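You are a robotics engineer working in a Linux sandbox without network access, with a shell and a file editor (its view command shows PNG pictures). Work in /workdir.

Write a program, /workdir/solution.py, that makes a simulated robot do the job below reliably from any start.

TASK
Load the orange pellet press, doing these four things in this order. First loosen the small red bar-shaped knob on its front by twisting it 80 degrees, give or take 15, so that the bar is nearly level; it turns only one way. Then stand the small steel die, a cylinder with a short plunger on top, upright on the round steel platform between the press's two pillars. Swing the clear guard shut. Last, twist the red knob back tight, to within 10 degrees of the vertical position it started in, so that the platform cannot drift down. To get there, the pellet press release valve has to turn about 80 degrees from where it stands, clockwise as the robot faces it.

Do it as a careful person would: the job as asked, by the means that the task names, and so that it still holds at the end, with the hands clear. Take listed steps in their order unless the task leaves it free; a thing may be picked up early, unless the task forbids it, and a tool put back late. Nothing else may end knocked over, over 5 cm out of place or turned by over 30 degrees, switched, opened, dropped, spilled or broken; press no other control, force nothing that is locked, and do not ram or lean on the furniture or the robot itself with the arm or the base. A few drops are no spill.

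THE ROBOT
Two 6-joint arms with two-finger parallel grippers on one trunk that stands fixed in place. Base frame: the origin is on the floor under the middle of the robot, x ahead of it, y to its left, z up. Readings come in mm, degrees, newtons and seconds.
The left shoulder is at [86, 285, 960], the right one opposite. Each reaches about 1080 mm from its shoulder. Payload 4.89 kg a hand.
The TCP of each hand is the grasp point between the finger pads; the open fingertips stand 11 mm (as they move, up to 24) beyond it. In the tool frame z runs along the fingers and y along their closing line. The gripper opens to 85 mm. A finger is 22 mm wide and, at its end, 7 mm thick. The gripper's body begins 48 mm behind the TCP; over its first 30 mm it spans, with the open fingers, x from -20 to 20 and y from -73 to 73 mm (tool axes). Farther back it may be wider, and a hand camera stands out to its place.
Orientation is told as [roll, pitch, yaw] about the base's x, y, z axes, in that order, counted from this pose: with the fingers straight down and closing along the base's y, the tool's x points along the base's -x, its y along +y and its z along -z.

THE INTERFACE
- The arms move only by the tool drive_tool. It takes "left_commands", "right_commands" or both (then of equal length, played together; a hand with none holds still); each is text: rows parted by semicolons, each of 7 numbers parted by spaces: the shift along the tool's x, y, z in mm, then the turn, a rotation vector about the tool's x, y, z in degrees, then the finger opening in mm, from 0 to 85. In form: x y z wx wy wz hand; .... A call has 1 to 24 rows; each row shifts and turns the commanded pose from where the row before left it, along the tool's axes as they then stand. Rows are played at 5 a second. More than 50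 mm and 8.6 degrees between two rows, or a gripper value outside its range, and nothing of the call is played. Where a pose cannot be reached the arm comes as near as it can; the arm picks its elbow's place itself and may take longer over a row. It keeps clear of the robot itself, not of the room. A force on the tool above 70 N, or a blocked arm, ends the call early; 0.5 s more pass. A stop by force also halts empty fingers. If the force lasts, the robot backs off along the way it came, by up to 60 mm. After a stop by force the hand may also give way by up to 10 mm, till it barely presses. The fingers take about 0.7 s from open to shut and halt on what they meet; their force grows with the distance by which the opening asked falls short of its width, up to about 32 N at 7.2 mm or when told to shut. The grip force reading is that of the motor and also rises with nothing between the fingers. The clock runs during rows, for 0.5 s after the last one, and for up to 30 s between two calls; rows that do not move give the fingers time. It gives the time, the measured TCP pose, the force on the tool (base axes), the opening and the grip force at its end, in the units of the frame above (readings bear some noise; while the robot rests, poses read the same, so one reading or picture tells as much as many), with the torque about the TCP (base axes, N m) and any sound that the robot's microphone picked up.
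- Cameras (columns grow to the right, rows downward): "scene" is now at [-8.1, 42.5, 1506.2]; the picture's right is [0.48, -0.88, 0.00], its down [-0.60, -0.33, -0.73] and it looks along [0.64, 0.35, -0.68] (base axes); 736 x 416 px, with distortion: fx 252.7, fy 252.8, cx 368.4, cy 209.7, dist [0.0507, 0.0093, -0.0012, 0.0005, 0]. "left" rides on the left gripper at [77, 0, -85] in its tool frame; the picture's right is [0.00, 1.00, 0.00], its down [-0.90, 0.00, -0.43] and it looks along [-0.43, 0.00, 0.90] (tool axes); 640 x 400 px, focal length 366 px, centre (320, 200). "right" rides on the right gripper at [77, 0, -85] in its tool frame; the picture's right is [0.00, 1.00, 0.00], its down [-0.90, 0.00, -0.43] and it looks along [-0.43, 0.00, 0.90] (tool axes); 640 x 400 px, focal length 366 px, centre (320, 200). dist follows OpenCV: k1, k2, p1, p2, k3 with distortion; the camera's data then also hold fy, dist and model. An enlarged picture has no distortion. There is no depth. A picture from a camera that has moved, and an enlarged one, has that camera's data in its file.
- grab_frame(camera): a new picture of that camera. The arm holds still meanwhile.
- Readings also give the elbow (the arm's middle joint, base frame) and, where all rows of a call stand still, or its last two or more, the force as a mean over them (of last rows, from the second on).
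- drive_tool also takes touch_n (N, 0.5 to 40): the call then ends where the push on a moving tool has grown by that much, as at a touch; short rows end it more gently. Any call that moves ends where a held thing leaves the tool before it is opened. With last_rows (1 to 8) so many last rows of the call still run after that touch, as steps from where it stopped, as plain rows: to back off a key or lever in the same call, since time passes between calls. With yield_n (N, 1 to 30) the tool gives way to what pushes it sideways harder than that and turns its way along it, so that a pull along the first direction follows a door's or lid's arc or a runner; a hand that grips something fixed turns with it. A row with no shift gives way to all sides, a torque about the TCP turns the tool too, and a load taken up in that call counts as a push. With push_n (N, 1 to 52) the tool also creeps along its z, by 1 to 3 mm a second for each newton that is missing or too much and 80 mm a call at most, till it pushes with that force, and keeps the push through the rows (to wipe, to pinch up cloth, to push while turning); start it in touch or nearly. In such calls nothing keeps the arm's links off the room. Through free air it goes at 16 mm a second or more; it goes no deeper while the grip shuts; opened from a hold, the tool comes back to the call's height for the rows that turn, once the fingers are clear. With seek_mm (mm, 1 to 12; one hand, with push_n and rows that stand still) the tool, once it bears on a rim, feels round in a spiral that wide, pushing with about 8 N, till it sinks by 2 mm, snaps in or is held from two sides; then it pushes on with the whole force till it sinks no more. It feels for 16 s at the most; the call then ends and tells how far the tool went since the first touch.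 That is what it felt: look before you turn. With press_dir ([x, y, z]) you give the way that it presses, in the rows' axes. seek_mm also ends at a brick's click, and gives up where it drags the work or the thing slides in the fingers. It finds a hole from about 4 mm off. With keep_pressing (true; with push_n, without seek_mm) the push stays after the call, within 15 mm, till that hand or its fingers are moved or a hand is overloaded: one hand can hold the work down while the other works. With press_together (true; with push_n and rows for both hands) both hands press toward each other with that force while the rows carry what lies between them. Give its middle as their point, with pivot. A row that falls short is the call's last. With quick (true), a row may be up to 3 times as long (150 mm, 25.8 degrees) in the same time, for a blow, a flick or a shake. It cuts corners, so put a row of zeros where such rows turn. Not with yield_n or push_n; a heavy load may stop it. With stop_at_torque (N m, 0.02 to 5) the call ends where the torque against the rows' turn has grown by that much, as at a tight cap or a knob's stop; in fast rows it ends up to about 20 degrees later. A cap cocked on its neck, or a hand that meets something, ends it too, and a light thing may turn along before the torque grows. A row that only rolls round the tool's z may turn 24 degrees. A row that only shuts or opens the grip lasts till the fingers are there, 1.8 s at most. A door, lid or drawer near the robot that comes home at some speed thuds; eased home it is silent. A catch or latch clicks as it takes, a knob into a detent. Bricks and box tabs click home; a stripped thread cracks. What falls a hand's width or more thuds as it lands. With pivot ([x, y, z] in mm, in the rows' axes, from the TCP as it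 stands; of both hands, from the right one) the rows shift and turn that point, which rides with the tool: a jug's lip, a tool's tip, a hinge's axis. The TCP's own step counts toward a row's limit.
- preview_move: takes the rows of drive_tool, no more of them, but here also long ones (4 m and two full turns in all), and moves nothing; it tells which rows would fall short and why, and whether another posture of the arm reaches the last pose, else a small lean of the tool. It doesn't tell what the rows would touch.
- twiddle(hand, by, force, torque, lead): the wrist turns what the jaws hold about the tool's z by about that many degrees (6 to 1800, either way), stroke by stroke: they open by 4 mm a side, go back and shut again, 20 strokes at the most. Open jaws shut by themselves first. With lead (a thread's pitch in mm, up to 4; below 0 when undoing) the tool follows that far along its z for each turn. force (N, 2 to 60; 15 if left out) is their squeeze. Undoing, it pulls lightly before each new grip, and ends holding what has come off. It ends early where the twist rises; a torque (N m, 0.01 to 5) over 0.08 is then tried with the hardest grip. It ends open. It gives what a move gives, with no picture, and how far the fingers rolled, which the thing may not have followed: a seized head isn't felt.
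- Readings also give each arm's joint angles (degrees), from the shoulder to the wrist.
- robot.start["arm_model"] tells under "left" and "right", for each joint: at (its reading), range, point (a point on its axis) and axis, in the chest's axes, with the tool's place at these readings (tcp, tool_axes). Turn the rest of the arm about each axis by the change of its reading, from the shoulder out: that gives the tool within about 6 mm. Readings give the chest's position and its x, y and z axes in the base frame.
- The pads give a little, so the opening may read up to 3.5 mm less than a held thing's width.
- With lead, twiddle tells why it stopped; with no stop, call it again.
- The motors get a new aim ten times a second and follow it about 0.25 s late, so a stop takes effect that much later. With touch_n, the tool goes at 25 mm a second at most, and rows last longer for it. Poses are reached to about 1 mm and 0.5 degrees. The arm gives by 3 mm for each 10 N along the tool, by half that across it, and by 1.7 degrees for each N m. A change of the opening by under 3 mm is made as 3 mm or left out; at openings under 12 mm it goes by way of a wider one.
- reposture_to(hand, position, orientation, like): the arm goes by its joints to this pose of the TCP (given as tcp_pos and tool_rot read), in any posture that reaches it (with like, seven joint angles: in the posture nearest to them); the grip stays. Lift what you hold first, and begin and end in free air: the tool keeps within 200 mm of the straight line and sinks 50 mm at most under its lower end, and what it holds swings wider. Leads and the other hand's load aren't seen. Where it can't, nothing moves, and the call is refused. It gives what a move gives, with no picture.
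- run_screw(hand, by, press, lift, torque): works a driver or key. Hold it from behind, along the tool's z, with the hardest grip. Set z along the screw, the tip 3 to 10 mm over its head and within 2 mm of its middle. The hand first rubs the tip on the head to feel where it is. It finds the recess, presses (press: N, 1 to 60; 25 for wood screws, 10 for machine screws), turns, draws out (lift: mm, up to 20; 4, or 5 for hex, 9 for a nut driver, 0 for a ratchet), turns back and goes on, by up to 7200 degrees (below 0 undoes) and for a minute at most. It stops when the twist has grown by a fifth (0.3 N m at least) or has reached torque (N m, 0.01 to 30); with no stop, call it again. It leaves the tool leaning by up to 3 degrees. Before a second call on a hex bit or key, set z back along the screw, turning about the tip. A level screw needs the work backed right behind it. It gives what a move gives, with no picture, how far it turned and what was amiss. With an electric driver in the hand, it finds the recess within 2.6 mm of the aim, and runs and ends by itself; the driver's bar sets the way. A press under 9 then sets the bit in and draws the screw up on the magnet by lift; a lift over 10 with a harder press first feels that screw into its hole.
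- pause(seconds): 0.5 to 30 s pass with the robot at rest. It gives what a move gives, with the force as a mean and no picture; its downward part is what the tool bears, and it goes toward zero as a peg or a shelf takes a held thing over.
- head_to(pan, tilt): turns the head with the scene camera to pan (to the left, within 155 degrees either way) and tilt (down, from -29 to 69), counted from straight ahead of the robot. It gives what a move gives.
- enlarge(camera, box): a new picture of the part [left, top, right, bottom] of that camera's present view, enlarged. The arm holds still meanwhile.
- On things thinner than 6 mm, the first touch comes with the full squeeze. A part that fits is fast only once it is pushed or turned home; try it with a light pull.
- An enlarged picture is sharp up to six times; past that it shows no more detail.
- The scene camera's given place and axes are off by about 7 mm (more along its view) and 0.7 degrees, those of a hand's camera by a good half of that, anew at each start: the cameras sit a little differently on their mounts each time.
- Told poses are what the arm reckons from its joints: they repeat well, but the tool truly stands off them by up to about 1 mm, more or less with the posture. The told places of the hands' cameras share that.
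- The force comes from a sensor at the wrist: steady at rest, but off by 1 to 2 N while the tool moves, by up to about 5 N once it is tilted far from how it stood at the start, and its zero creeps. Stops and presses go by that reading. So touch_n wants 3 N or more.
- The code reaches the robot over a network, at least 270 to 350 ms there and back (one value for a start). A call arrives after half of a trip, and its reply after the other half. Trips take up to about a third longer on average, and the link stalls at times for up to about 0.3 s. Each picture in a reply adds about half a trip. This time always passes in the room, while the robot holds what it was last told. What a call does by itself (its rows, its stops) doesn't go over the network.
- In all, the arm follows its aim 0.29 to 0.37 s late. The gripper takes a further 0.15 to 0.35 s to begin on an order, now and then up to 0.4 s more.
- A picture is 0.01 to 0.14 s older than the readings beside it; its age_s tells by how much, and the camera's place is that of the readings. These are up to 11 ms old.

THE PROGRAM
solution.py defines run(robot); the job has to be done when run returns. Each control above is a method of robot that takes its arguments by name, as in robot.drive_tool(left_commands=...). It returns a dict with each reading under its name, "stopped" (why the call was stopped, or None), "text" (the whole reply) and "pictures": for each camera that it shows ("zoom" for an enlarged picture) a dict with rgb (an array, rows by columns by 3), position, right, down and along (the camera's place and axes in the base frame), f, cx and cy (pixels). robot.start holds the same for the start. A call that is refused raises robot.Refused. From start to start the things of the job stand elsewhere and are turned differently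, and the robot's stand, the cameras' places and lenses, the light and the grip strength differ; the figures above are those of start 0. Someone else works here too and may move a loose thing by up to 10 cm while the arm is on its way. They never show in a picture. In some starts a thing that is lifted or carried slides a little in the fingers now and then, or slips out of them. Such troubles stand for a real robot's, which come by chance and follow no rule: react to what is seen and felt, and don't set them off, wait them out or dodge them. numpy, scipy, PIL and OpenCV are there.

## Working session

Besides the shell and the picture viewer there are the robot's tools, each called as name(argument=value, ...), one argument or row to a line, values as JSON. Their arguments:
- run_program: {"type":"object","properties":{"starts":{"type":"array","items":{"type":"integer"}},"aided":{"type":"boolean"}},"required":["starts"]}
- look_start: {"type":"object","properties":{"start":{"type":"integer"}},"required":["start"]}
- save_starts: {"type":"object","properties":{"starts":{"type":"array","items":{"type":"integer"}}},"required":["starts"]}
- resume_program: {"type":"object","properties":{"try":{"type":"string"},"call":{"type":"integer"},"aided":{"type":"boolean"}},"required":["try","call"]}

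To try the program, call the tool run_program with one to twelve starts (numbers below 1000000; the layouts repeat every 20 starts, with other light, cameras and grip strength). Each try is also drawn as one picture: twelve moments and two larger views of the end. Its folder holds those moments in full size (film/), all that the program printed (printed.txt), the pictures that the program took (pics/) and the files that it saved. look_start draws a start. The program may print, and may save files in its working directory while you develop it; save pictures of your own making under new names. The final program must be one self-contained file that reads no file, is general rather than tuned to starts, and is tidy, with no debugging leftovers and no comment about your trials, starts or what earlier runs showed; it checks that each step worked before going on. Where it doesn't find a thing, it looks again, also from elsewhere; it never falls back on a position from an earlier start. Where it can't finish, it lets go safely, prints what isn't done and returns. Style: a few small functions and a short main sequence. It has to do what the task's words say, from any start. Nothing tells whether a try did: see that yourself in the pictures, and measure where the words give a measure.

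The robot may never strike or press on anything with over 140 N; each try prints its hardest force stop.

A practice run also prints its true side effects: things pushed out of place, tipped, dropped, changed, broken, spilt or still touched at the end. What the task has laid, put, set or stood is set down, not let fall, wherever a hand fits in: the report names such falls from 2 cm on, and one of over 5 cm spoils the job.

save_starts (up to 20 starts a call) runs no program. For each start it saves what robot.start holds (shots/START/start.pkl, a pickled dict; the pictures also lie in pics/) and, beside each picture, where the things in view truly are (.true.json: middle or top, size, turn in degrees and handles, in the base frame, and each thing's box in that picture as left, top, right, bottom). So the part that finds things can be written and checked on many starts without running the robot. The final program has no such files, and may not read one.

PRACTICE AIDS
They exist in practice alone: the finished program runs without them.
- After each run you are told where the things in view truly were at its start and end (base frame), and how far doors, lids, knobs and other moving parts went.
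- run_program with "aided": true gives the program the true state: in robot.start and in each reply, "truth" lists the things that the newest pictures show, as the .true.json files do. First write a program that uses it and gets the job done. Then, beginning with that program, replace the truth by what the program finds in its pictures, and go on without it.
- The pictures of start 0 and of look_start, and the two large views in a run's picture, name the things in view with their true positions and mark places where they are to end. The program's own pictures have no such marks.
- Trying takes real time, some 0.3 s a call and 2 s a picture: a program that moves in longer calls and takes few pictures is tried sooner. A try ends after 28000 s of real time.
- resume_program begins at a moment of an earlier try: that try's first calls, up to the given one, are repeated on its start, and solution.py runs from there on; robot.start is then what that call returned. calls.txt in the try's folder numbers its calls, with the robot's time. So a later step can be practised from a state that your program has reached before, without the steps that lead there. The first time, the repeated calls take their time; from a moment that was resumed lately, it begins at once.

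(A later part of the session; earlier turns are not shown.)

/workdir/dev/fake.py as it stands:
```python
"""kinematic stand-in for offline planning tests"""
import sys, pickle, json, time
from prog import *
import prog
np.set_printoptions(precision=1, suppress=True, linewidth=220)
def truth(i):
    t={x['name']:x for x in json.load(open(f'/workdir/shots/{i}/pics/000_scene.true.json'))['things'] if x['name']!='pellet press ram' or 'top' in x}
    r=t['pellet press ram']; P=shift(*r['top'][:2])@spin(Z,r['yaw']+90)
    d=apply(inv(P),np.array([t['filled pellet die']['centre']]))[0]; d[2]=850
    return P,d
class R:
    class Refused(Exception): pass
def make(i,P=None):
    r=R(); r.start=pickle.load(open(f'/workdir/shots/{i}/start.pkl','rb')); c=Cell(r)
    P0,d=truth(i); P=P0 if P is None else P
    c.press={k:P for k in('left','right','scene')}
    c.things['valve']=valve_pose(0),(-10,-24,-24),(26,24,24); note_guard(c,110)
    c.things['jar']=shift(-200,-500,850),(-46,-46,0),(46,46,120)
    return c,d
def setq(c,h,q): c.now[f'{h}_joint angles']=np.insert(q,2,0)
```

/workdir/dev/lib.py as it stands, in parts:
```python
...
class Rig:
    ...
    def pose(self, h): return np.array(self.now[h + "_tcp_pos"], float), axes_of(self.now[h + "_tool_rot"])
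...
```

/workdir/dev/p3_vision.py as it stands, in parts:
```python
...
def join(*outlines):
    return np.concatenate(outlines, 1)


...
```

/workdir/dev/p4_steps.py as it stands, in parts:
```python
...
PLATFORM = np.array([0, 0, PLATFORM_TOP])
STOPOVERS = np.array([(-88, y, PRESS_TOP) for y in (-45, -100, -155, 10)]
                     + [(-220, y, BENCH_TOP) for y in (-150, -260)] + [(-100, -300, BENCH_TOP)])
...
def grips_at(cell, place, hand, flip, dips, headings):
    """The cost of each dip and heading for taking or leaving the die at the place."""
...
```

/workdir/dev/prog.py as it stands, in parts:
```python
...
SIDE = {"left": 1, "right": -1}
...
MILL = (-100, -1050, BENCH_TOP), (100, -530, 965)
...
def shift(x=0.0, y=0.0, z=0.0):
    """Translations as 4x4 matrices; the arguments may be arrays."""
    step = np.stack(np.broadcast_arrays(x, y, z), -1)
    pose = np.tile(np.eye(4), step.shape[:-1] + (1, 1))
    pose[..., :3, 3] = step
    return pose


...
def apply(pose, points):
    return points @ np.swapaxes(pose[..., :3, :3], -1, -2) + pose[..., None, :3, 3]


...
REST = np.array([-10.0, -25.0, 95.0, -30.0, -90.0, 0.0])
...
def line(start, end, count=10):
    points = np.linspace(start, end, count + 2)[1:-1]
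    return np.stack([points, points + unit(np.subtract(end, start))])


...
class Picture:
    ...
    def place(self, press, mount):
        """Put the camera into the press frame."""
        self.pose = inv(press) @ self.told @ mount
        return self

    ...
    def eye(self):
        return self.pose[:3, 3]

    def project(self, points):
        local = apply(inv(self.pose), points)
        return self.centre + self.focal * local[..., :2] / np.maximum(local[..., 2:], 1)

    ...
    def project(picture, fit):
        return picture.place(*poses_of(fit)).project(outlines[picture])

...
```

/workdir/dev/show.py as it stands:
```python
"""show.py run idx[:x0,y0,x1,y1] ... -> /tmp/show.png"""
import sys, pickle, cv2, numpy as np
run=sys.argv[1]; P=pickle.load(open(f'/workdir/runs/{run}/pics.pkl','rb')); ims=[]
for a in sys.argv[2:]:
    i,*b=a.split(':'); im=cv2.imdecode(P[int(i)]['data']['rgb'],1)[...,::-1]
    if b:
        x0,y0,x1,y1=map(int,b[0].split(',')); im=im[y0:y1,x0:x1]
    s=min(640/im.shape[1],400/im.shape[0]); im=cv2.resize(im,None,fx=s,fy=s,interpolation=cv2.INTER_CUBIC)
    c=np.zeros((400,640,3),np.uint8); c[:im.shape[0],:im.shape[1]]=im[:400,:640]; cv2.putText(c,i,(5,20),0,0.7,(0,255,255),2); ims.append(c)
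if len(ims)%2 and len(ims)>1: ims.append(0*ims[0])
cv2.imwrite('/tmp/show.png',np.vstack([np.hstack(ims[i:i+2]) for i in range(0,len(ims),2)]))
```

run_program(
  starts=[3],
  aided=true,
)

```text
start 3: the program ran to its end; ended at 178 s after 90 calls; force stops 0; side effects: none; picture: runs/011_start3/film.png
truly, at the start (base frame, mm): pellet press release valve middle [749.0, 240.0, 910.0], turned to 0.0 degrees (shut 0.0, open 90.0); filled pellet die middle [838.0, -136.0, 872.0], turned -80.0 degrees; pellet press ram top [900.0, 300.0, 998.0], turned -90.0 degrees; pellet press guard middle [720.0, 453.0, 1040.0], turned to 110.0 degrees (shut 0.0, open 110.0)
truly, at the end (base frame, mm): pellet press release valve middle [749.0, 240.0, 910.0], turned to 1.7 degrees (shut 0.0, open 90.0); filled pellet die middle [900.0, 301.0, 1020.0], turned -30.0 degrees; pellet press ram top [900.0, 300.0, 998.0], turned -90.0 degrees; pellet press guard middle [828.0, 298.0, 1040.0], turned to 0.0 degrees (shut 0.0, open 110.0); pellet press pump lever middle [814.0, 130.0, 1178.0], turned to -0.0 degrees (shut 0.0, open 32.0)
truly, parts that move: pellet press release valve turns from 0 (shut) to 90 (open) degrees: 0 at the start, 0 to 77 on the way, 1.7 at the end; pellet press guard turns from 0 (shut) to 110 (open) degrees: 110 at the start, 0 to 110 on the way, 0 at the end; pellet press pump lever turns from 0 (shut) to 32 (open) degrees: -0 at the start, -0 to -0 on the way, -0 at the end; pellet press gauge needle turns from 0 (shut) to 245 (open) degrees: -0 at the start, -0 to -0 on the way, -0 at the end; pellet press ram slides from 0 (shut) to 16 (open) mm: -0 at the start, -0 to -0 on the way, -0 at the end; powder bench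 first top drawer slides from 0 (shut) to 370 (open) mm: 0 at the start, 0 to 0 on the way, 0 at the end; powder bench first upper drawer slides from 0 (shut) to 370 (open) mm: 0 at the start, 0 to 0 on the way, 0 at the end; die plunger slides from 0 (shut) to 4 (open) mm: 0 at the start, 0 to 0.1 on the way, 0.1 at the end
The press is loaded.
```

```bash
cd /workdir/runs/011_start3; grep -v " rep \|> route" log.txt | cut -c1-250 | sed -n '8,200p'; python ../../dev/show.py 011_start3 8 9 11 13 14 15 16 17
```

```text
25.0 pic#3 left {'valve': 0.0, 'die': (array([ -75.7, -444.2,  850. ]), 0), 'guard': 110.0}
  > fit_press (True, 'left', [901.01, 299.01, -0.13], array([1.8, 5.2, 4.4])) cpu 0.2 score last 0.76 top 0.76
33.1 l x3  [-242.1  -60.3  941.5] F [-2.5 -1.9  1.8] T [0.12, 0.1, 0.25] w 30.4 0.1  
34.8 l x4  [-199.2  -59.7  925.5] F [-2.9 -1.7  1.5] T [0.08, 0.02, 0.2] w 30.4 0.0  
36.7 l x5 {'touch_n': 8} [-175.8  -60.3  917.4] F [-2.9 -1.9  1.4] T [0.08, 0.0, 0.25] w 30.4 0.0  
38.9 l x3  [-176.   -59.3  917.7] F [-3.4  0.8  1.3] T [0.05, 0.06, 0.34] w 11.9 23.1  
44.6 l x24  [-177.   -64.   914.2] F [-3.1 -3.7  1.5] T [-0.49, 0.0, 0.51] w 14.5 22.4  
46.5 l x3  [-177.   -63.9  914.3] F [-3.1 -2.7  1.9] T [0.04, 0.12, 0.28] w 30.0 0.0  
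48.2 l x4  [-244.1  -75.6  928.3] F [-3.1 -2.5  2. ] T [0.07, 0.12, 0.26] w 30.0 0.0  
48.2 pic#4 left {'valve': 77.0, 'die': (array([ -62. , -435.2,  850. ]), 0), 'guard': 110.0}
  > read_angle 77 cpu 0.1 score last 0.11 top 0.76
55.4 pic#5 scene {'valve': 77.0, 'die': (array([ -75.7, -444.2,  850. ]), 0), 'guard': 110.0}
  > locate_die [ -65.4 -438.5  850. ] cpu 0.7 score last 0.78 top 0.78
  > plan_carry (array([ -65.4, -438.5,  850. ]), 'left', -1, 20, [-50, 0], array([  0,   0, 998]), 42) cpu 0.8
75.7 l x3  [-118.5 -375.1  910.7] F [-0.4 -1.5 -0.6] T [-0.02, -0.1, 0.18] w 79.9 0.1  
75.7 pic#6 left {'valve': 77.0, 'die': (array([ -62. , -435.2,  850. ]), 0), 'guard': 110.0}
  > locate_die [ -62.9 -436.   850. ] cpu 0.1 score last 0.80 top 0.80
77.6 l x2  [ -98.5 -394.6  898.2] F [-0.1 -1.5 -0.8] T [-0.05, -0.11, 0.15] w 79.9 0.0  
80.7 l x11 {'touch_n': 6} [ -65.3 -432.8  881.6] F [-0.3 -1.2 -0.2] T [-0.01, -0.06, 0.15] w 79.9 0.0  
80.7 pic#7 left {'valve': 77.0, 'die': (array([ -62. , -435.2,  850. ]), 0), 'guard': 110.0}
  > locate_die [ -62.5 -436.5  850. ] cpu 0.1 score last 0.75 top 0.76
83.8 l x3  [ -64.7 -432.5  881.5] F [ 1.3 -2.7 -0.4] T [-0.1, -0.2, 0.14] w 55.4 22.6  
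89.5 l x24  [-215.7 -328.7  996.2] F [-0.8 -1.8 -8.7] T [0.13, 0.06, 0.22] w 55.4 22.4  
94.3 l x19  [ -90.2    0.1 1041.9] F [-2.2 -2.3 -8.1] T [0.12, 0.06, 0.31] w 55.4 22.5  
94.3 pic#8 left {'valve': 77.0, 'die': (array([ -87. ,   -0.2, 1011. ]), 0), 'guard': 110.0}
  > locate_die [ -85.4   -1.6 1008.6] cpu 0.1 score last 0.68 top 0.68
  > held_die [ -85.4   -1.6 1008.6] cpu 0.1
96.8 l x5  [ -48.7    1.7 1040. ] F [-2.9 -1.9 -7.7] T [0.09, 0.07, 0.23] w 55.4 22.9  
100.4 l x23 {'touch_n': 4} [ -49.2    1.6 1029.6] F [-2.6 -1.7 -5.6] T [0.04, 0.07, 0.23] w 55.4 22.7 stopped in row 14 (left hand): the force on the tool changed by as much as  
100.4 pic#9 left {'valve': 77.0, 'die': (array([-45. ,   1.9, 999. ]), 0), 'guard': 110.0}
  > locate_die [-44.7   0.  996.7] cpu 0.1 score last 0.61 top 0.61
  > held_die [-44.7   0.  996.7] cpu 0.1
102.3 l x2  [ -49.1    1.9 1032.7] F [-2.7 -1.9 -7.9] T [0.1, 0.05, 0.24] w 55.4 22.7  
106.2 l x15 {'touch_n': 8} [  -4.1    1.9 1032.2] F [-3.4 -2.2 -7.5] T [0.11, 0.08, 0.27] w 55.4 22.7  
108.3 l x11 {'touch_n': 4} [  -5.2    2.  1029.7] F [-1.6 -1.9 -5.9] T [0.04, 0.13, 0.25] w 55.4 23.3 stopped in row 7 (left hand): the force on the tool changed by as much as w 
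110.3 l x3  [  -4.9    2.  1029.7] F [-2.7 -2.   1.6] T [0.09, 0.07, 0.25] w 80.5 0.1  
112.2 l x5  [ -84.1    2.7 1058.6] F [-2.6 -1.8  1.6] T [0.1, 0.06, 0.24] w 80.5 0.0  
112.2 pic#10 left {'valve': 77.0, 'die': (array([ -1.,   2., 998.]), 0), 'guard': 110.0}
  > locate_die [ -1.4   0.5 998. ] cpu 0.1 score last 0.53 top 0.53
  > choose (np.float64(0.1), 'left', -1, 9, array([   9.9,  -10.5,  103.8,  -16.3, -108.7,    6.5])) cpu 0.0
117.0 pic#11 left {'valve': 77.0, 'die': (array([ -1.,   2., 998.]), 0), 'guard': 110.0}
  > read_angle 109.5 cpu 0.1 score last 0.16 top 0.46
  > choose (np.float64(0.77), 'left', -1, 36, array([-42.2,  26.3,  67.4, -61. , -33.6, -60.3])) cpu 0.1
120.3 l x3  [-361.3  -20.6 1184.3] F [-2.4 -2.1  1.8] T [0.05, 0.11, 0.23] w 0.0 17.2  
134.1 l x24  [-233.9   31.5 1091.9] F [-1.4 -0.5  0.4] T [0.03, -0.04, 0.14] w 0.0 17.0  
137.7 l x13  [-111.8  -49.8 1091.8] F [-1.8 -1.4  1. ] T [0.12, -0.04, 0.2] w 0.0 17.7  ['heard: click']
140.8 l x15 {'touch_n': 10} [-101.1  -50.3 1091.7] F [-3.7 -0.8  0.6] T [0.08, -0.02, 0.16] w 0.0 17.9 stopped in row 12 (left hand): the force on the tool changed by as much as  
142.5 l x4  [-150.3  -50.5 1142.4] F [-1.1 -0.8  0.8] T [0.1, -0.01, 0.11] w 0.0 17.2  
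  > choose (np.float64(0.11), 'left', -1, 9, array([   9.9,  -10.5,  103.8,  -16.3, -108.7,    6.5])) cpu 0.0
149.2 l x3  [-361.3  -21.3 1184.5] F [-3.  -1.9  1.5] T [0.05, 0.04, 0.16] w 85.1 0.1  
149.2 pic#12 left {'valve': 77.0, 'die': (array([ -1.,   2., 998.]), 0), 'guard': 0.0}
  > read_angle 0.5 cpu 0.1 score last 0.23 top 0.53
  > choose (np.float64(1.82), 'left', -1, 10, array([  15. ,   21.9,  113.1,   31.7, -114.3,  -73.4])) cpu 0.0
157.3 l x3  [-244.1  -75.4  928.8] F [-3.  -1.8  2.5] T [0.01, 0.2, 0.19] w 30.0 0.1  
159.0 l x4  [-200.8  -68.5  920.2] F [-3.9 -2.1  1.5] T [0.03, 0.05, 0.17] w 30.0 0.1  
161.1 l x6 {'touch_n': 8} [-176.3  -63.3  914.3] F [-3.2 -2.6  1.6] T [0.01, 0.08, 0.27] w 30.0 0.1  
163.2 l x3  [-176.4  -63.3  914.1] F [-3.6 -3.2  1.6] T [0.06, -0.05, 0.33] w 13.5 23.3  
169.0 l x24  [-176.2  -59.4  917. ] F [-2.3  1.8  0.7] T [0.68, -0.34, 0.22] w 12.5 22.3  
171.3 l x3  [-176.2  -59.3  917.1] F [-2.4 -2.   1.5] T [0.09, 0.03, 0.27] w 30.0 0.1  
173.0 l x4  [-241.5  -59.3  940.4] F [-2.3 -1.6  1.1] T [0.08, 0.01, 0.19] w 30.0 0.2  
173.0 pic#13 left {'valve': 1.7, 'die': (array([ -1.,   2., 998.]), 0), 'guard': 0.0}
  > read_angle 2 cpu 0.1 score last -0.11 top 0.62Traceback (most recent call last):
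  File "/workdir/runs/011_start3/../../dev/show.py", line 5, in <module>
    i,*b=a.split(':'); im=cv2.imdecode(P[int(i)]['data']['rgb'],1)[...,::-1]
                                       ~^^^^^^^^
IndexError: list index out of range
```

View /tmp/show.png

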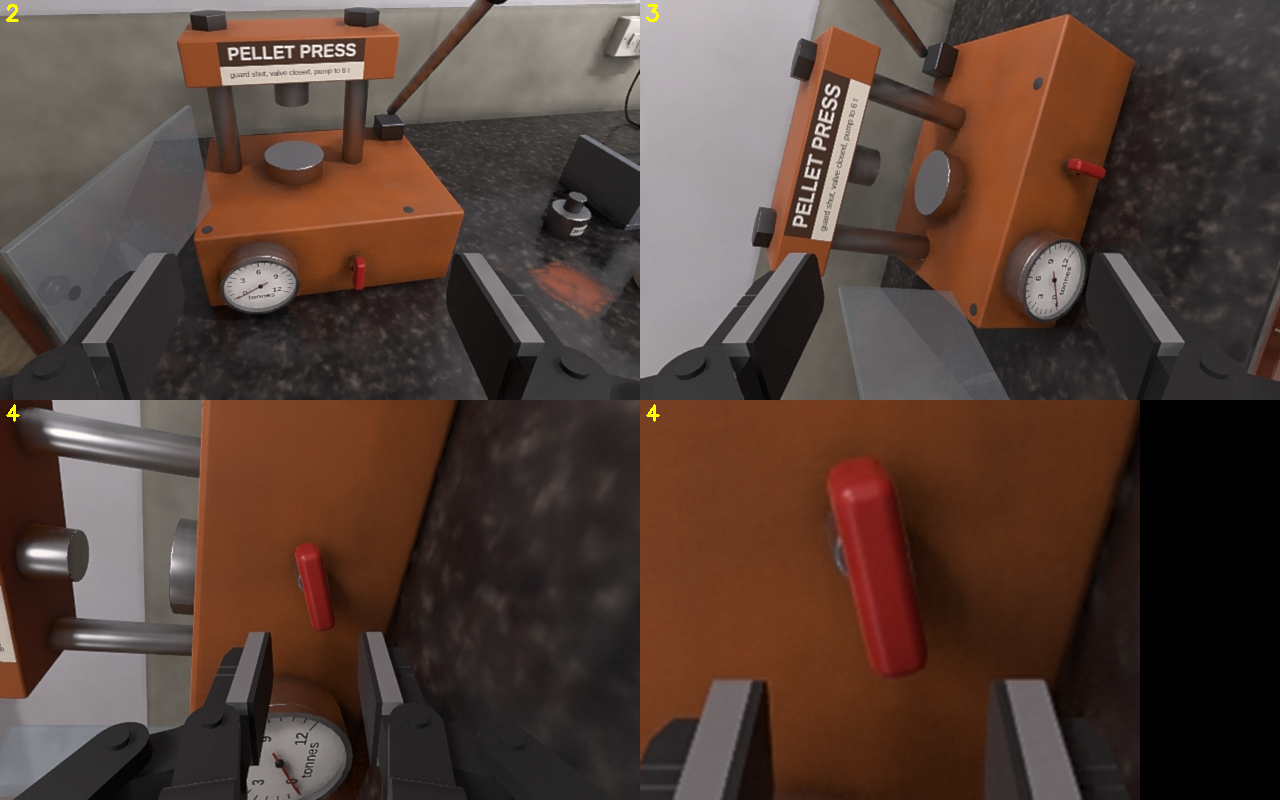

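```bash
cd /workdir/runs/011_start3; python ../../dev/show.py 011_start3 7 8 9 10 11 12
```

```text
(no output)
```

View /tmp/show.png

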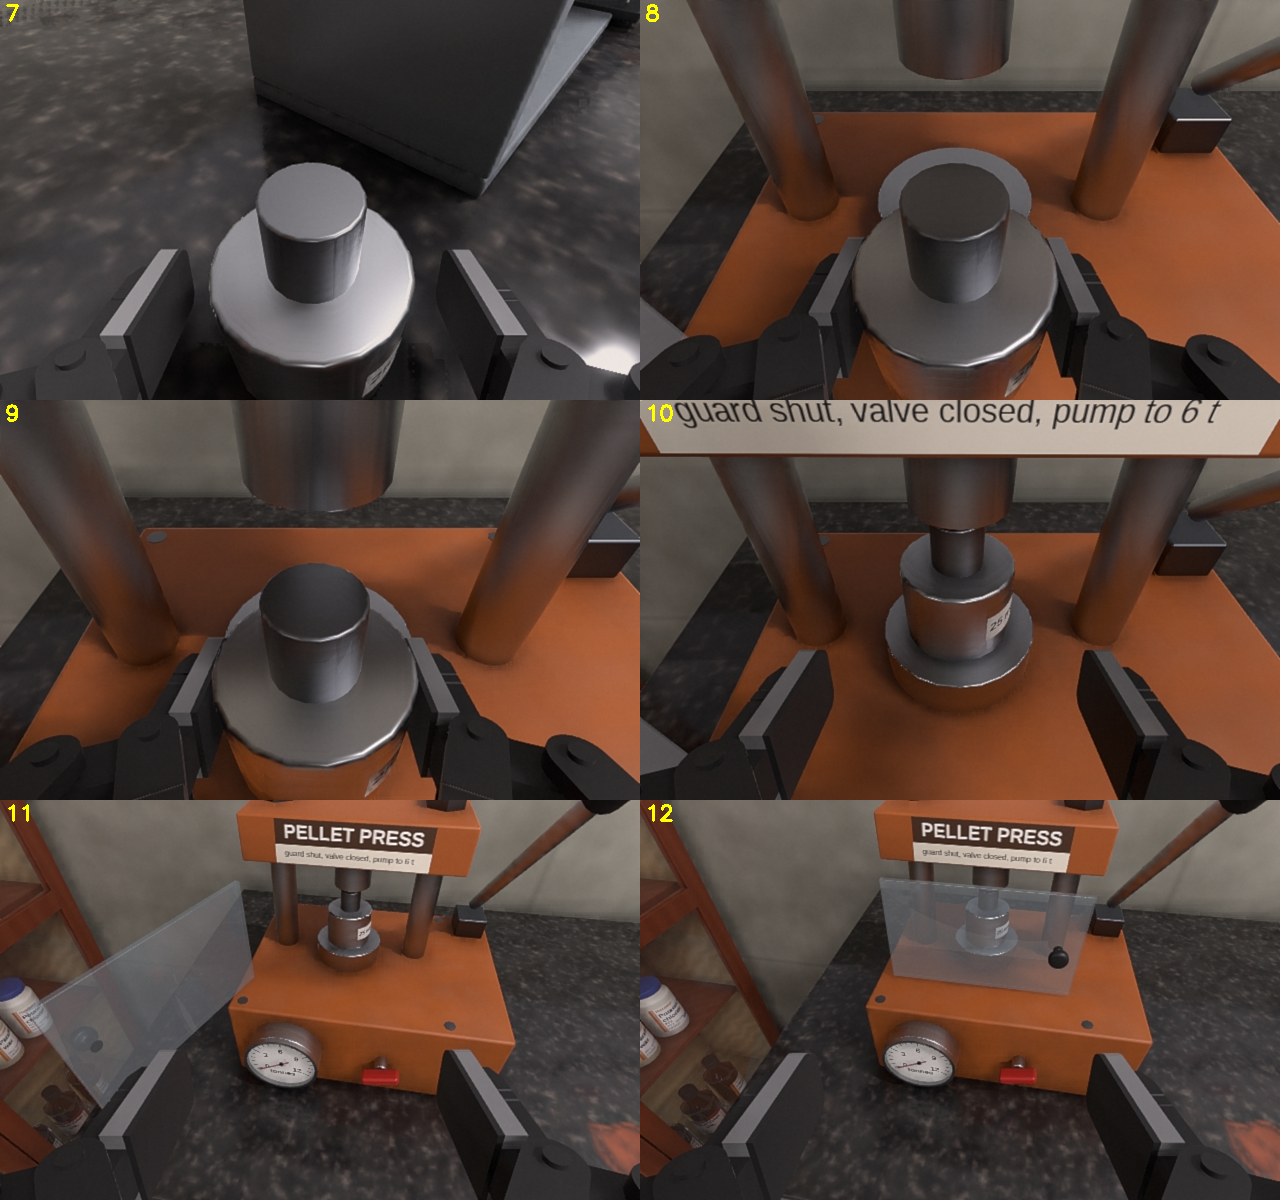

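```bash
cd /workdir/dev; export OMP_NUM_THREADS=1; cat > t2.py <<'E'
from fake import *
dips, headings = np.array([8, 12, 16, 20, 25, 30, 40, 50, 60, 70,80,90]), np.arange(-100, 101, 10)
for i in map(int,sys.argv[1:]):
    c,d=make(i); print(i,d, c.press['left'][:2,3])
    for h in SIDE: setq(c,h,REST)
    for name,pl in [('die',d),('plat',PLATFORM)]+[(str(s),s) for s in STOPOVERS]:
        print(name)
        for arm in itertools.product(SIDE,(-1,1)):
            co=grips_at(c,pl,*arm,dips,headings)
            if co.min()<130: print('  ',arm,' '.join(f'{dd}:{co[k].min():.0f}@{headings[co[k].argmin()]}' for k,dd in enumerate(dips) if co[k].min()<130))
E
python t2.py 2 5
```

```text
2 [ -96. -478.  850.] [750. 200.]
die
   ('left', -1) 20:129@-70
   ('left', 1) 40:127@-100 50:119@-100 60:121@-90 70:122@-30 80:114@-30
   ('right', -1) 40:129@-60 70:122@-30
   ('right', 1) 25:119@-100 30:113@-100 40:115@-90 50:108@-100 60:114@-100 70:117@-100 80:114@-30 90:109@-20
plat
   ('left', -1) 8:3@10 12:2@0 16:2@0 20:2@0 25:111@0 30:121@0
   ('left', 1) 12:110@20 16:4@20 20:107@20 25:114@10 30:124@10
   ('right', -1) 8:3@0 12:3@0
   ('right', 1) 12:126@0 16:109@-10 20:3@0 25:111@0 30:121@0
[-88 -45 970]
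   ('left', -1) 8:2@0 12:1@0 16:1@0 20:1@0 25:1@0 30:1@0 40:1@-10 50:1@-10 60:1@-10
   ('left', 1) 8:2@20 12:2@20 16:2@10 20:1@10 25:1@10 30:1@10 40:1@10 50:1@20 60:2@10 70:3@-50 80:115@50 90:125@60
   ('right', -1) 8:2@10 12:1@20 16:1@30 20:1@30 25:4@80 30:110@80
   ('right', 1) 8:2@0 12:2@0 16:2@10 20:1@10 25:1@10 30:1@10 40:1@20 50:1@20 60:2@20 70:121@10
[ -88 -100  970]
   ('left', -1) 8:1@10 12:1@0 16:1@0 20:1@-10 25:1@-10 30:1@-20 40:1@-20 50:1@-20 60:1@-30 80:126@-70
   ('left', 1) 8:2@20 12:2@10 16:2@10 20:1@10 25:1@10 30:1@10 40:1@0 50:1@0 60:2@-30 70:2@-50 80:109@-40 90:110@-30
   ('right', -1) 8:1@20 12:1@20 16:1@20 20:1@20 25:1@50 30:1@60 40:106@60 50:122@60
   ('right', 1) 8:2@-10 12:2@0 16:2@10 20:1@10 25:1@10 30:1@10 40:1@10 50:1@0 60:2@-10 70:119@0
[ -88 -155  970]
   ('left', -1) 8:1@0 12:1@0 16:1@0 20:1@-10 25:1@-20 30:1@-30 40:103@-60 50:121@-40
   ('left', 1) 8:2@20 12:2@10 16:1@10 20:1@10 25:1@10 30:1@0 40:106@0 50:121@-30 60:125@-80 70:129@-60 80:124@-70
   ('right', -1) 8:1@20 12:1@20 16:1@20 20:1@20 25:1@40 30:1@50 40:109@40 50:122@50
   ('right', 1) 8:2@-10 12:2@0 16:1@0 20:1@10 25:1@10 30:1@10 40:105@-40 50:121@-20 60:129@100 70:127@70
[-88  10 970]
   ('left', -1) 8:2@20 12:1@20 16:1@20 20:1@10 25:1@10 30:1@10 40:1@10 50:1@10 60:1@10 80:120@70 90:125@-60
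   ('left', 1) 8:3@30 12:2@20 16:2@20 20:2@20 25:1@20 30:1@20 40:1@20 50:2@30 60:2@20 70:3@-50 80:115@-50 90:125@-60
   ('right', -1) 8:2@20 12:2@20 16:1@10 20:1@10 25:2@10 30:2@10
   ('right', 1) 8:3@0 12:2@10 16:2@10 20:2@10 25:1@10 30:1@10 40:1@10 50:1@10 60:115@50
[-220 -150  850]
   ('left', -1) 8:119@0 12:112@0 16:106@0 20:3@-10 25:2@-10 30:1@-20 40:1@-20 50:1@-20 60:1@-10 70:2@0
   ('left', 1) 8:123@20 12:113@0 16:106@0 20:3@-10 25:2@0 30:2@0 40:1@0 50:1@0 60:1@-10 70:1@0 80:1@40 90:107@20
   ('right', -1) 8:119@10 12:112@10 16:106@10 20:3@10 25:2@10 30:1@40 40:1@40 50:1@40 60:1@30 70:109@20
   ('right', 1) 8:126@-10 12:114@0 16:107@0 20:3@0 25:2@0 30:2@0 40:1@0 50:1@10 60:1@20 70:1@50 80:1@50 90:107@-20
[-220 -260  850]
   ('left', -1) 8:119@-10 12:112@-10 16:106@-10 20:3@-10 25:2@-10 30:1@-40 40:1@-40 50:1@-40 60:1@10 70:128@-40
   ('left', 1) 8:126@10 12:114@0 16:108@0 20:4@0 25:2@0 30:2@0 40:1@-10 50:1@-10 60:1@-20 70:1@-20 80:1@-20 90:1@80
   ('right', -1) 8:119@0 12:112@0 16:106@0 20:3@10 25:2@10 30:1@20 40:1@30 50:1@30 60:1@30 70:1@50
   ('right', 1) 8:123@-80 12:113@0 16:106@0 20:3@0 25:2@0 30:2@0 40:1@0 50:1@100 60:1@100 70:1@90 80:1@90 90:1@80
[-100 -300  850]
   ('left', -1) 8:121@-10 12:114@-10 16:107@-10 20:3@0 25:2@0 30:1@0 40:1@0 50:1@10
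   ('left', 1) 16:125@30 20:115@20 25:3@20 30:2@10 40:1@10 50:1@20 60:1@40 70:1@20 80:1@-40
   ('right', -1) 8:121@-10 12:114@-10 16:106@0 20:3@10 25:2@10 30:1@20 40:1@20 50:1@30 60:1@40 70:1@40
   ('right', 1) 16:127@-40 20:117@-40 25:4@-20 30:3@-20 40:1@100 50:1@100 60:1@100 70:1@100 80:1@50 90:1@-60
5 [ 101. -272.  850.] [950. 200.]
die
   ('right', -1) 8:125@20
   ('right', 1) 40:123@-10 50:112@30
plat
   ('left', -1) 8:3@10 12:2@0 16:2@0 20:2@0 25:111@0 30:121@0
   ('left', 1) 12:118@30 16:4@20 20:107@20 25:114@10 30:123@10
[-88 -45 970]
   ('left', -1) 8:2@0 12:1@0 16:1@0 20:1@0 25:1@0 30:1@0 40:1@-10
   ('left', 1) 8:2@30 12:2@20 16:2@20 20:1@10 25:1@10 30:1@10 40:1@10 50:1@10 60:2@10 70:3@-50 80:115@50
   ('right', -1) 8:2@20 12:1@30 16:1@30
   ('right', 1) 8:2@-10 12:2@0 16:2@0 20:1@10 25:1@10 30:1@10 40:1@40 50:1@10 60:2@10
[ -88 -100  970]
   ('left', -1) 8:1@10 12:1@0 16:1@0 20:1@-10 25:1@-10 30:1@-20 40:1@-20
   ('left', 1) 8:2@30 12:2@20 16:2@10 20:1@10 25:1@10 30:1@10 40:1@0 50:1@0 60:2@-30 70:2@-50 80:109@-40
   ('right', -1) 8:1@20 12:1@20 16:1@20 20:1@20 25:109@40
   ('right', 1) 8:3@-20 12:2@-10 16:1@0 20:1@0 25:1@0 30:1@10 40:1@10 50:1@0 60:2@-10
[ -88 -155  970]
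   ('left', -1) 8:1@10 12:1@0 16:1@0 20:1@0 25:1@-20 30:1@-30 40:105@-30
   ('left', 1) 8:2@20 12:2@10 16:1@10 20:1@10 25:1@10 30:1@10 40:105@-30 50:121@-30 60:125@-80 70:129@-60 80:125@-70
   ('right', -1) 8:1@20 12:1@20 16:1@20 20:1@20 25:1@30 30:1@40
   ('right', 1) 8:2@-20 12:2@-10 16:1@0 20:1@0 25:1@0 30:1@0 40:105@-40 50:121@-20 70:127@70
[-88  10 970]
   ('left', -1) 8:2@20 12:1@20 16:1@20 20:1@10 25:1@10 30:1@10 40:1@10 50:1@-10
   ('left', 1) 8:2@30 12:2@20 16:2@20 20:2@20 25:1@20 30:1@20 40:1@20 50:1@20 60:2@20 70:3@-50 80:115@-50 90:125@-60
   ('right', -1) 8:2@30
   ('right', 1) 12:2@0 16:2@0 20:2@10 25:1@10 30:1@10 40:1@10 50:1@20
[-220 -150  850]
   ('left', -1) 8:119@0 12:112@0 16:106@0 20:2@0 25:2@-10 30:1@-10 40:1@-20 50:1@-10 60:1@-10
   ('left', 1) 8:121@20 12:113@10 16:106@10 20:3@0 25:2@0 30:2@10 40:1@10 50:1@0 60:1@-10 70:1@0 80:1@40 90:107@-30
   ('right', -1) 8:119@0 12:112@0 16:106@0 20:3@0 25:2@10 30:1@20 40:1@30 50:1@30 60:1@30
   ('right', 1) 8:120@-10 12:113@0 16:106@0 20:3@0 25:2@0 30:2@0 40:1@0 50:1@10 60:1@40 70:1@40 80:1@40 90:107@-20
[-220 -260  850]
   ('left', -1) 8:119@0 12:112@0 16:106@0 20:3@0 25:2@-10 30:1@-20 40:1@-30 50:1@-30
   ('left', 1) 8:120@10 12:113@0 16:106@0 20:3@0 25:2@0 30:2@0 40:1@0 50:1@-10 60:1@-40 70:1@-40 80:1@-10 90:1@-10
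   ('right', -1) 8:119@0 12:112@0 16:106@0 20:2@0 25:2@10 30:1@10 40:1@20 50:1@30 60:1@30
   ('right', 1) 8:121@-20 12:113@-10 16:106@-10 20:3@0 25:2@0 30:2@-10 40:1@-10 50:1@100 60:1@90 70:1@90 80:1@90 90:1@80
[-100 -300  850]
   ('left', -1) 8:121@0 12:114@0 16:107@0 20:3@0 25:2@-10 30:2@-10
   ('left', 1) 20:114@30 25:3@20 30:2@20 40:1@10 50:1@20 60:1@20 70:1@20 80:1@-40
   ('right', -1) 8:121@-10 12:114@-10 16:106@10 20:3@10 25:2@20 30:1@20 40:1@20 50:1@30
   ('right', 1) 16:129@-50 20:119@-40 25:5@-20 30:2@0 40:1@100 50:1@100 60:1@100 70:1@90 80:1@40 90:1@-60
```

```bash
cd /workdir/dev; export OMP_NUM_THREADS=1; cat > ov.py <<'E'
import sys, pickle
from prog import *
np.set_printoptions(precision=1, suppress=True, linewidth=220)
def load(run):
    out=[]
    P=pickle.load(open(f'/workdir/runs/{run}/pics.pkl','rb'))
    last={p['camera']:p for p in P}
    for p in P:
        d=dict(p['data']); d['rgb']=cv2.imdecode(d['rgb'],1); pic=Picture(p['camera'],d); l=last[p['camera']]
        pic.place(l['press'] if l['press'] is not None else np.eye(4), l['mount'] if l['mount'] is not None else np.eye(4)); pic.info=p; out.append(pic)
    return out
def draw(pic,boxes=(),pts=(),s=2):
    im=cv2.resize(pic.rgb[...,::-1],None,fx=s,fy=s,interpolation=cv2.INTER_CUBIC)
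    px=lambda p: tuple(np.round((pic.project(np.array([p],float))[0]+.5)*s-.5).astype(int).tolist())
    for pose,lo,hi,*_ in boxes:
        c=np.array([lo,hi],float)
        for ax in range(3):
            for i in (0,1):
                for j in (0,1):
                    a=c[0].copy(); a[(ax+1)%3]=c[i,(ax+1)%3]; a[(ax+2)%3]=c[j,(ax+2)%3]; b=a.copy(); b[ax]=c[1,ax]
                    a,b=apply(pose,np.array([a,b]))
                    if min(apply(inv(pic.pose),np.array([a,b]))[:,2])>20: cv2.line(im,px(a),px(b),(0,255,0),1)
    for p in pts: cv2.circle(im,px(p),1,(0,255,255),-1)
    return im
def ray(pic,u,v,s=1):
    return pic.eye, pic.pose[:3,:3]@[*((np.array([u,v])+.5)/s-.5-pic.centre)/pic.focal,1]
def hit(pic,u,v,axis,val,s=1):
    o,d=ray(pic,u,v,s); return o+d*(val-o[axis])/d[axis]
E
python - <<'E'
from ov import *
P=load('011_start3'); Q=load('007_start3')
B=[(np.eye(4),*MILL),(shift(-200,-500,850),(-42,-42,0),(42,42,120))]
a=draw(P[6],B); b=draw(Q[7],B); c=draw(P[5],B,s=1); print(c.shape)
cv2.imwrite('/tmp/show.png',np.vstack([a,b])); cv2.imwrite('/tmp/show2.png',c)
E
```

```text
(416, 736, 3)
```

View /tmp/show.png

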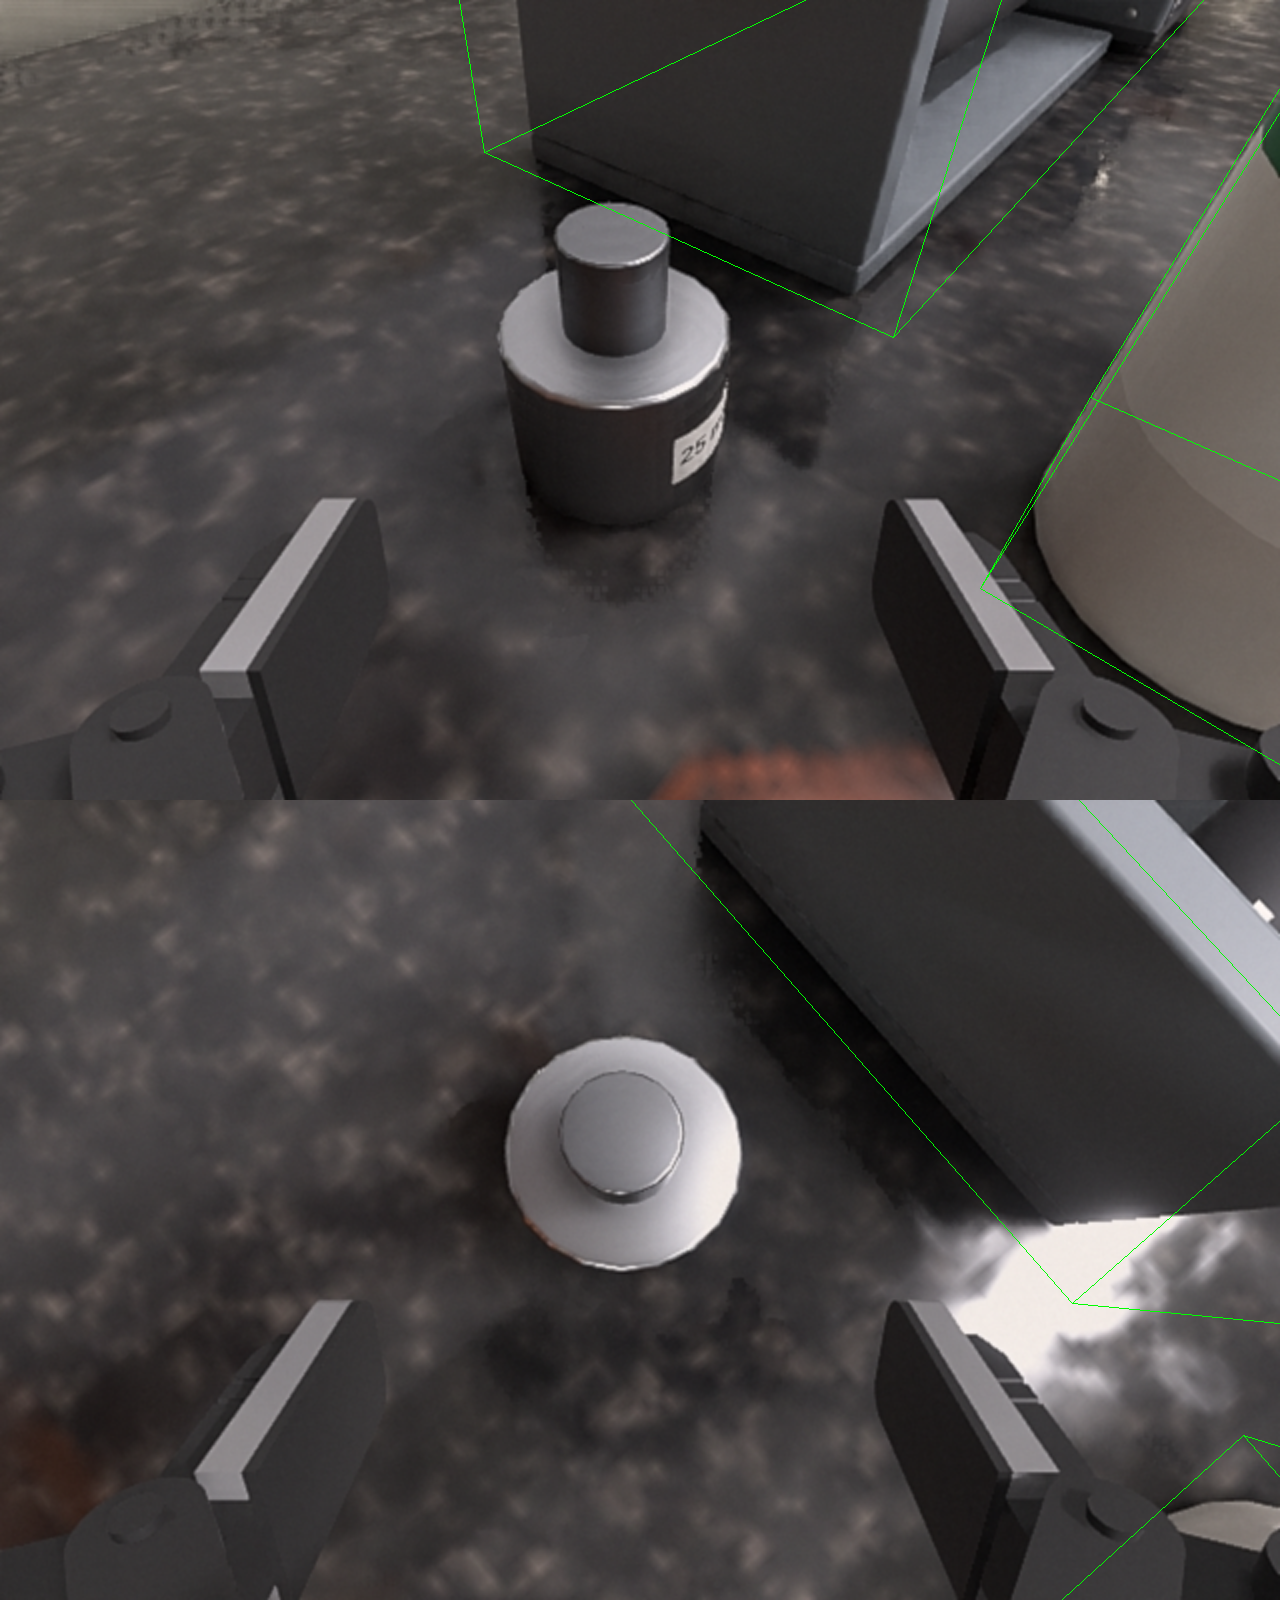

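View /tmp/show2.png

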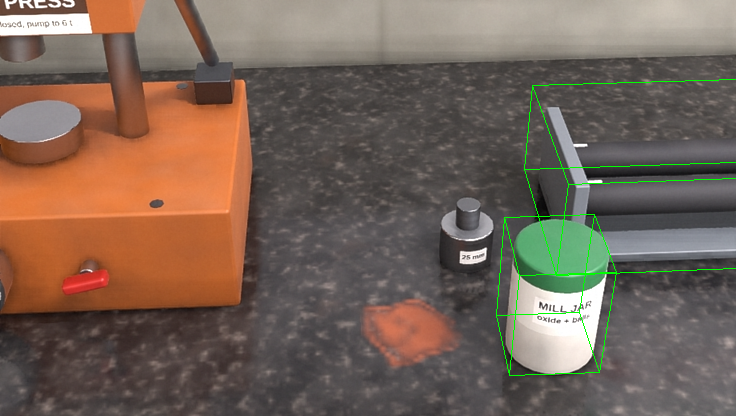

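```bash
cd /workdir/dev; export OMP_NUM_THREADS=1; python - <<'E'
from ov import *
P=load('011_start3'); Q=load('007_start3')
print(hit(P[6],853,293,Z,850,2),hit(P[6],535,163,Z,850,2),hit(Q[7],1055,1223-800,Z,850,2),hit(Q[7],701,835-800,Z,850,2), hit(P[6],1110,50,Z,850,2))
print(hit(P[5],576,183,Y,-540),hit(P[5],548,109,Y,-540),hit(P[5],588,183,X,-83))
for i in range(20):
    import json
    t=json.load(open(f'/workdir/shots/{i}/pics/000_scene.true.json'))['things']
    print(i,[ (x['name'],x.get('centre')) for x in t if 'press' not in x['name'] and 'die' not in x['name']],end='; ')
E
grep -h -o "milling jar middle [^;]*" /workdir/runs/*/printed.txt | head
```

```text
[ -78.5 -542.8  850. ] [  74.8 -537.7  850. ] [ -79.8 -541.8  850. ] [  75.4 -539.1  850. ] [ -79.8 -842.6  850. ]
[ -92.2 -540.   960.4] [  53.6 -540.   960.1] [ -83.  -554.8  953.6]
0 []; 1 []; 2 []; 3 []; 4 []; 5 []; 6 []; 7 [('milling jar', [700.0, -300.0, 910.0])]; 8 []; 9 []; 10 []; 11 []; 12 [('milling jar', [550.0, -200.0, 910.0])]; 13 []; 14 []; 15 []; 16 []; 17 []; 18 []; 19 []; 
```

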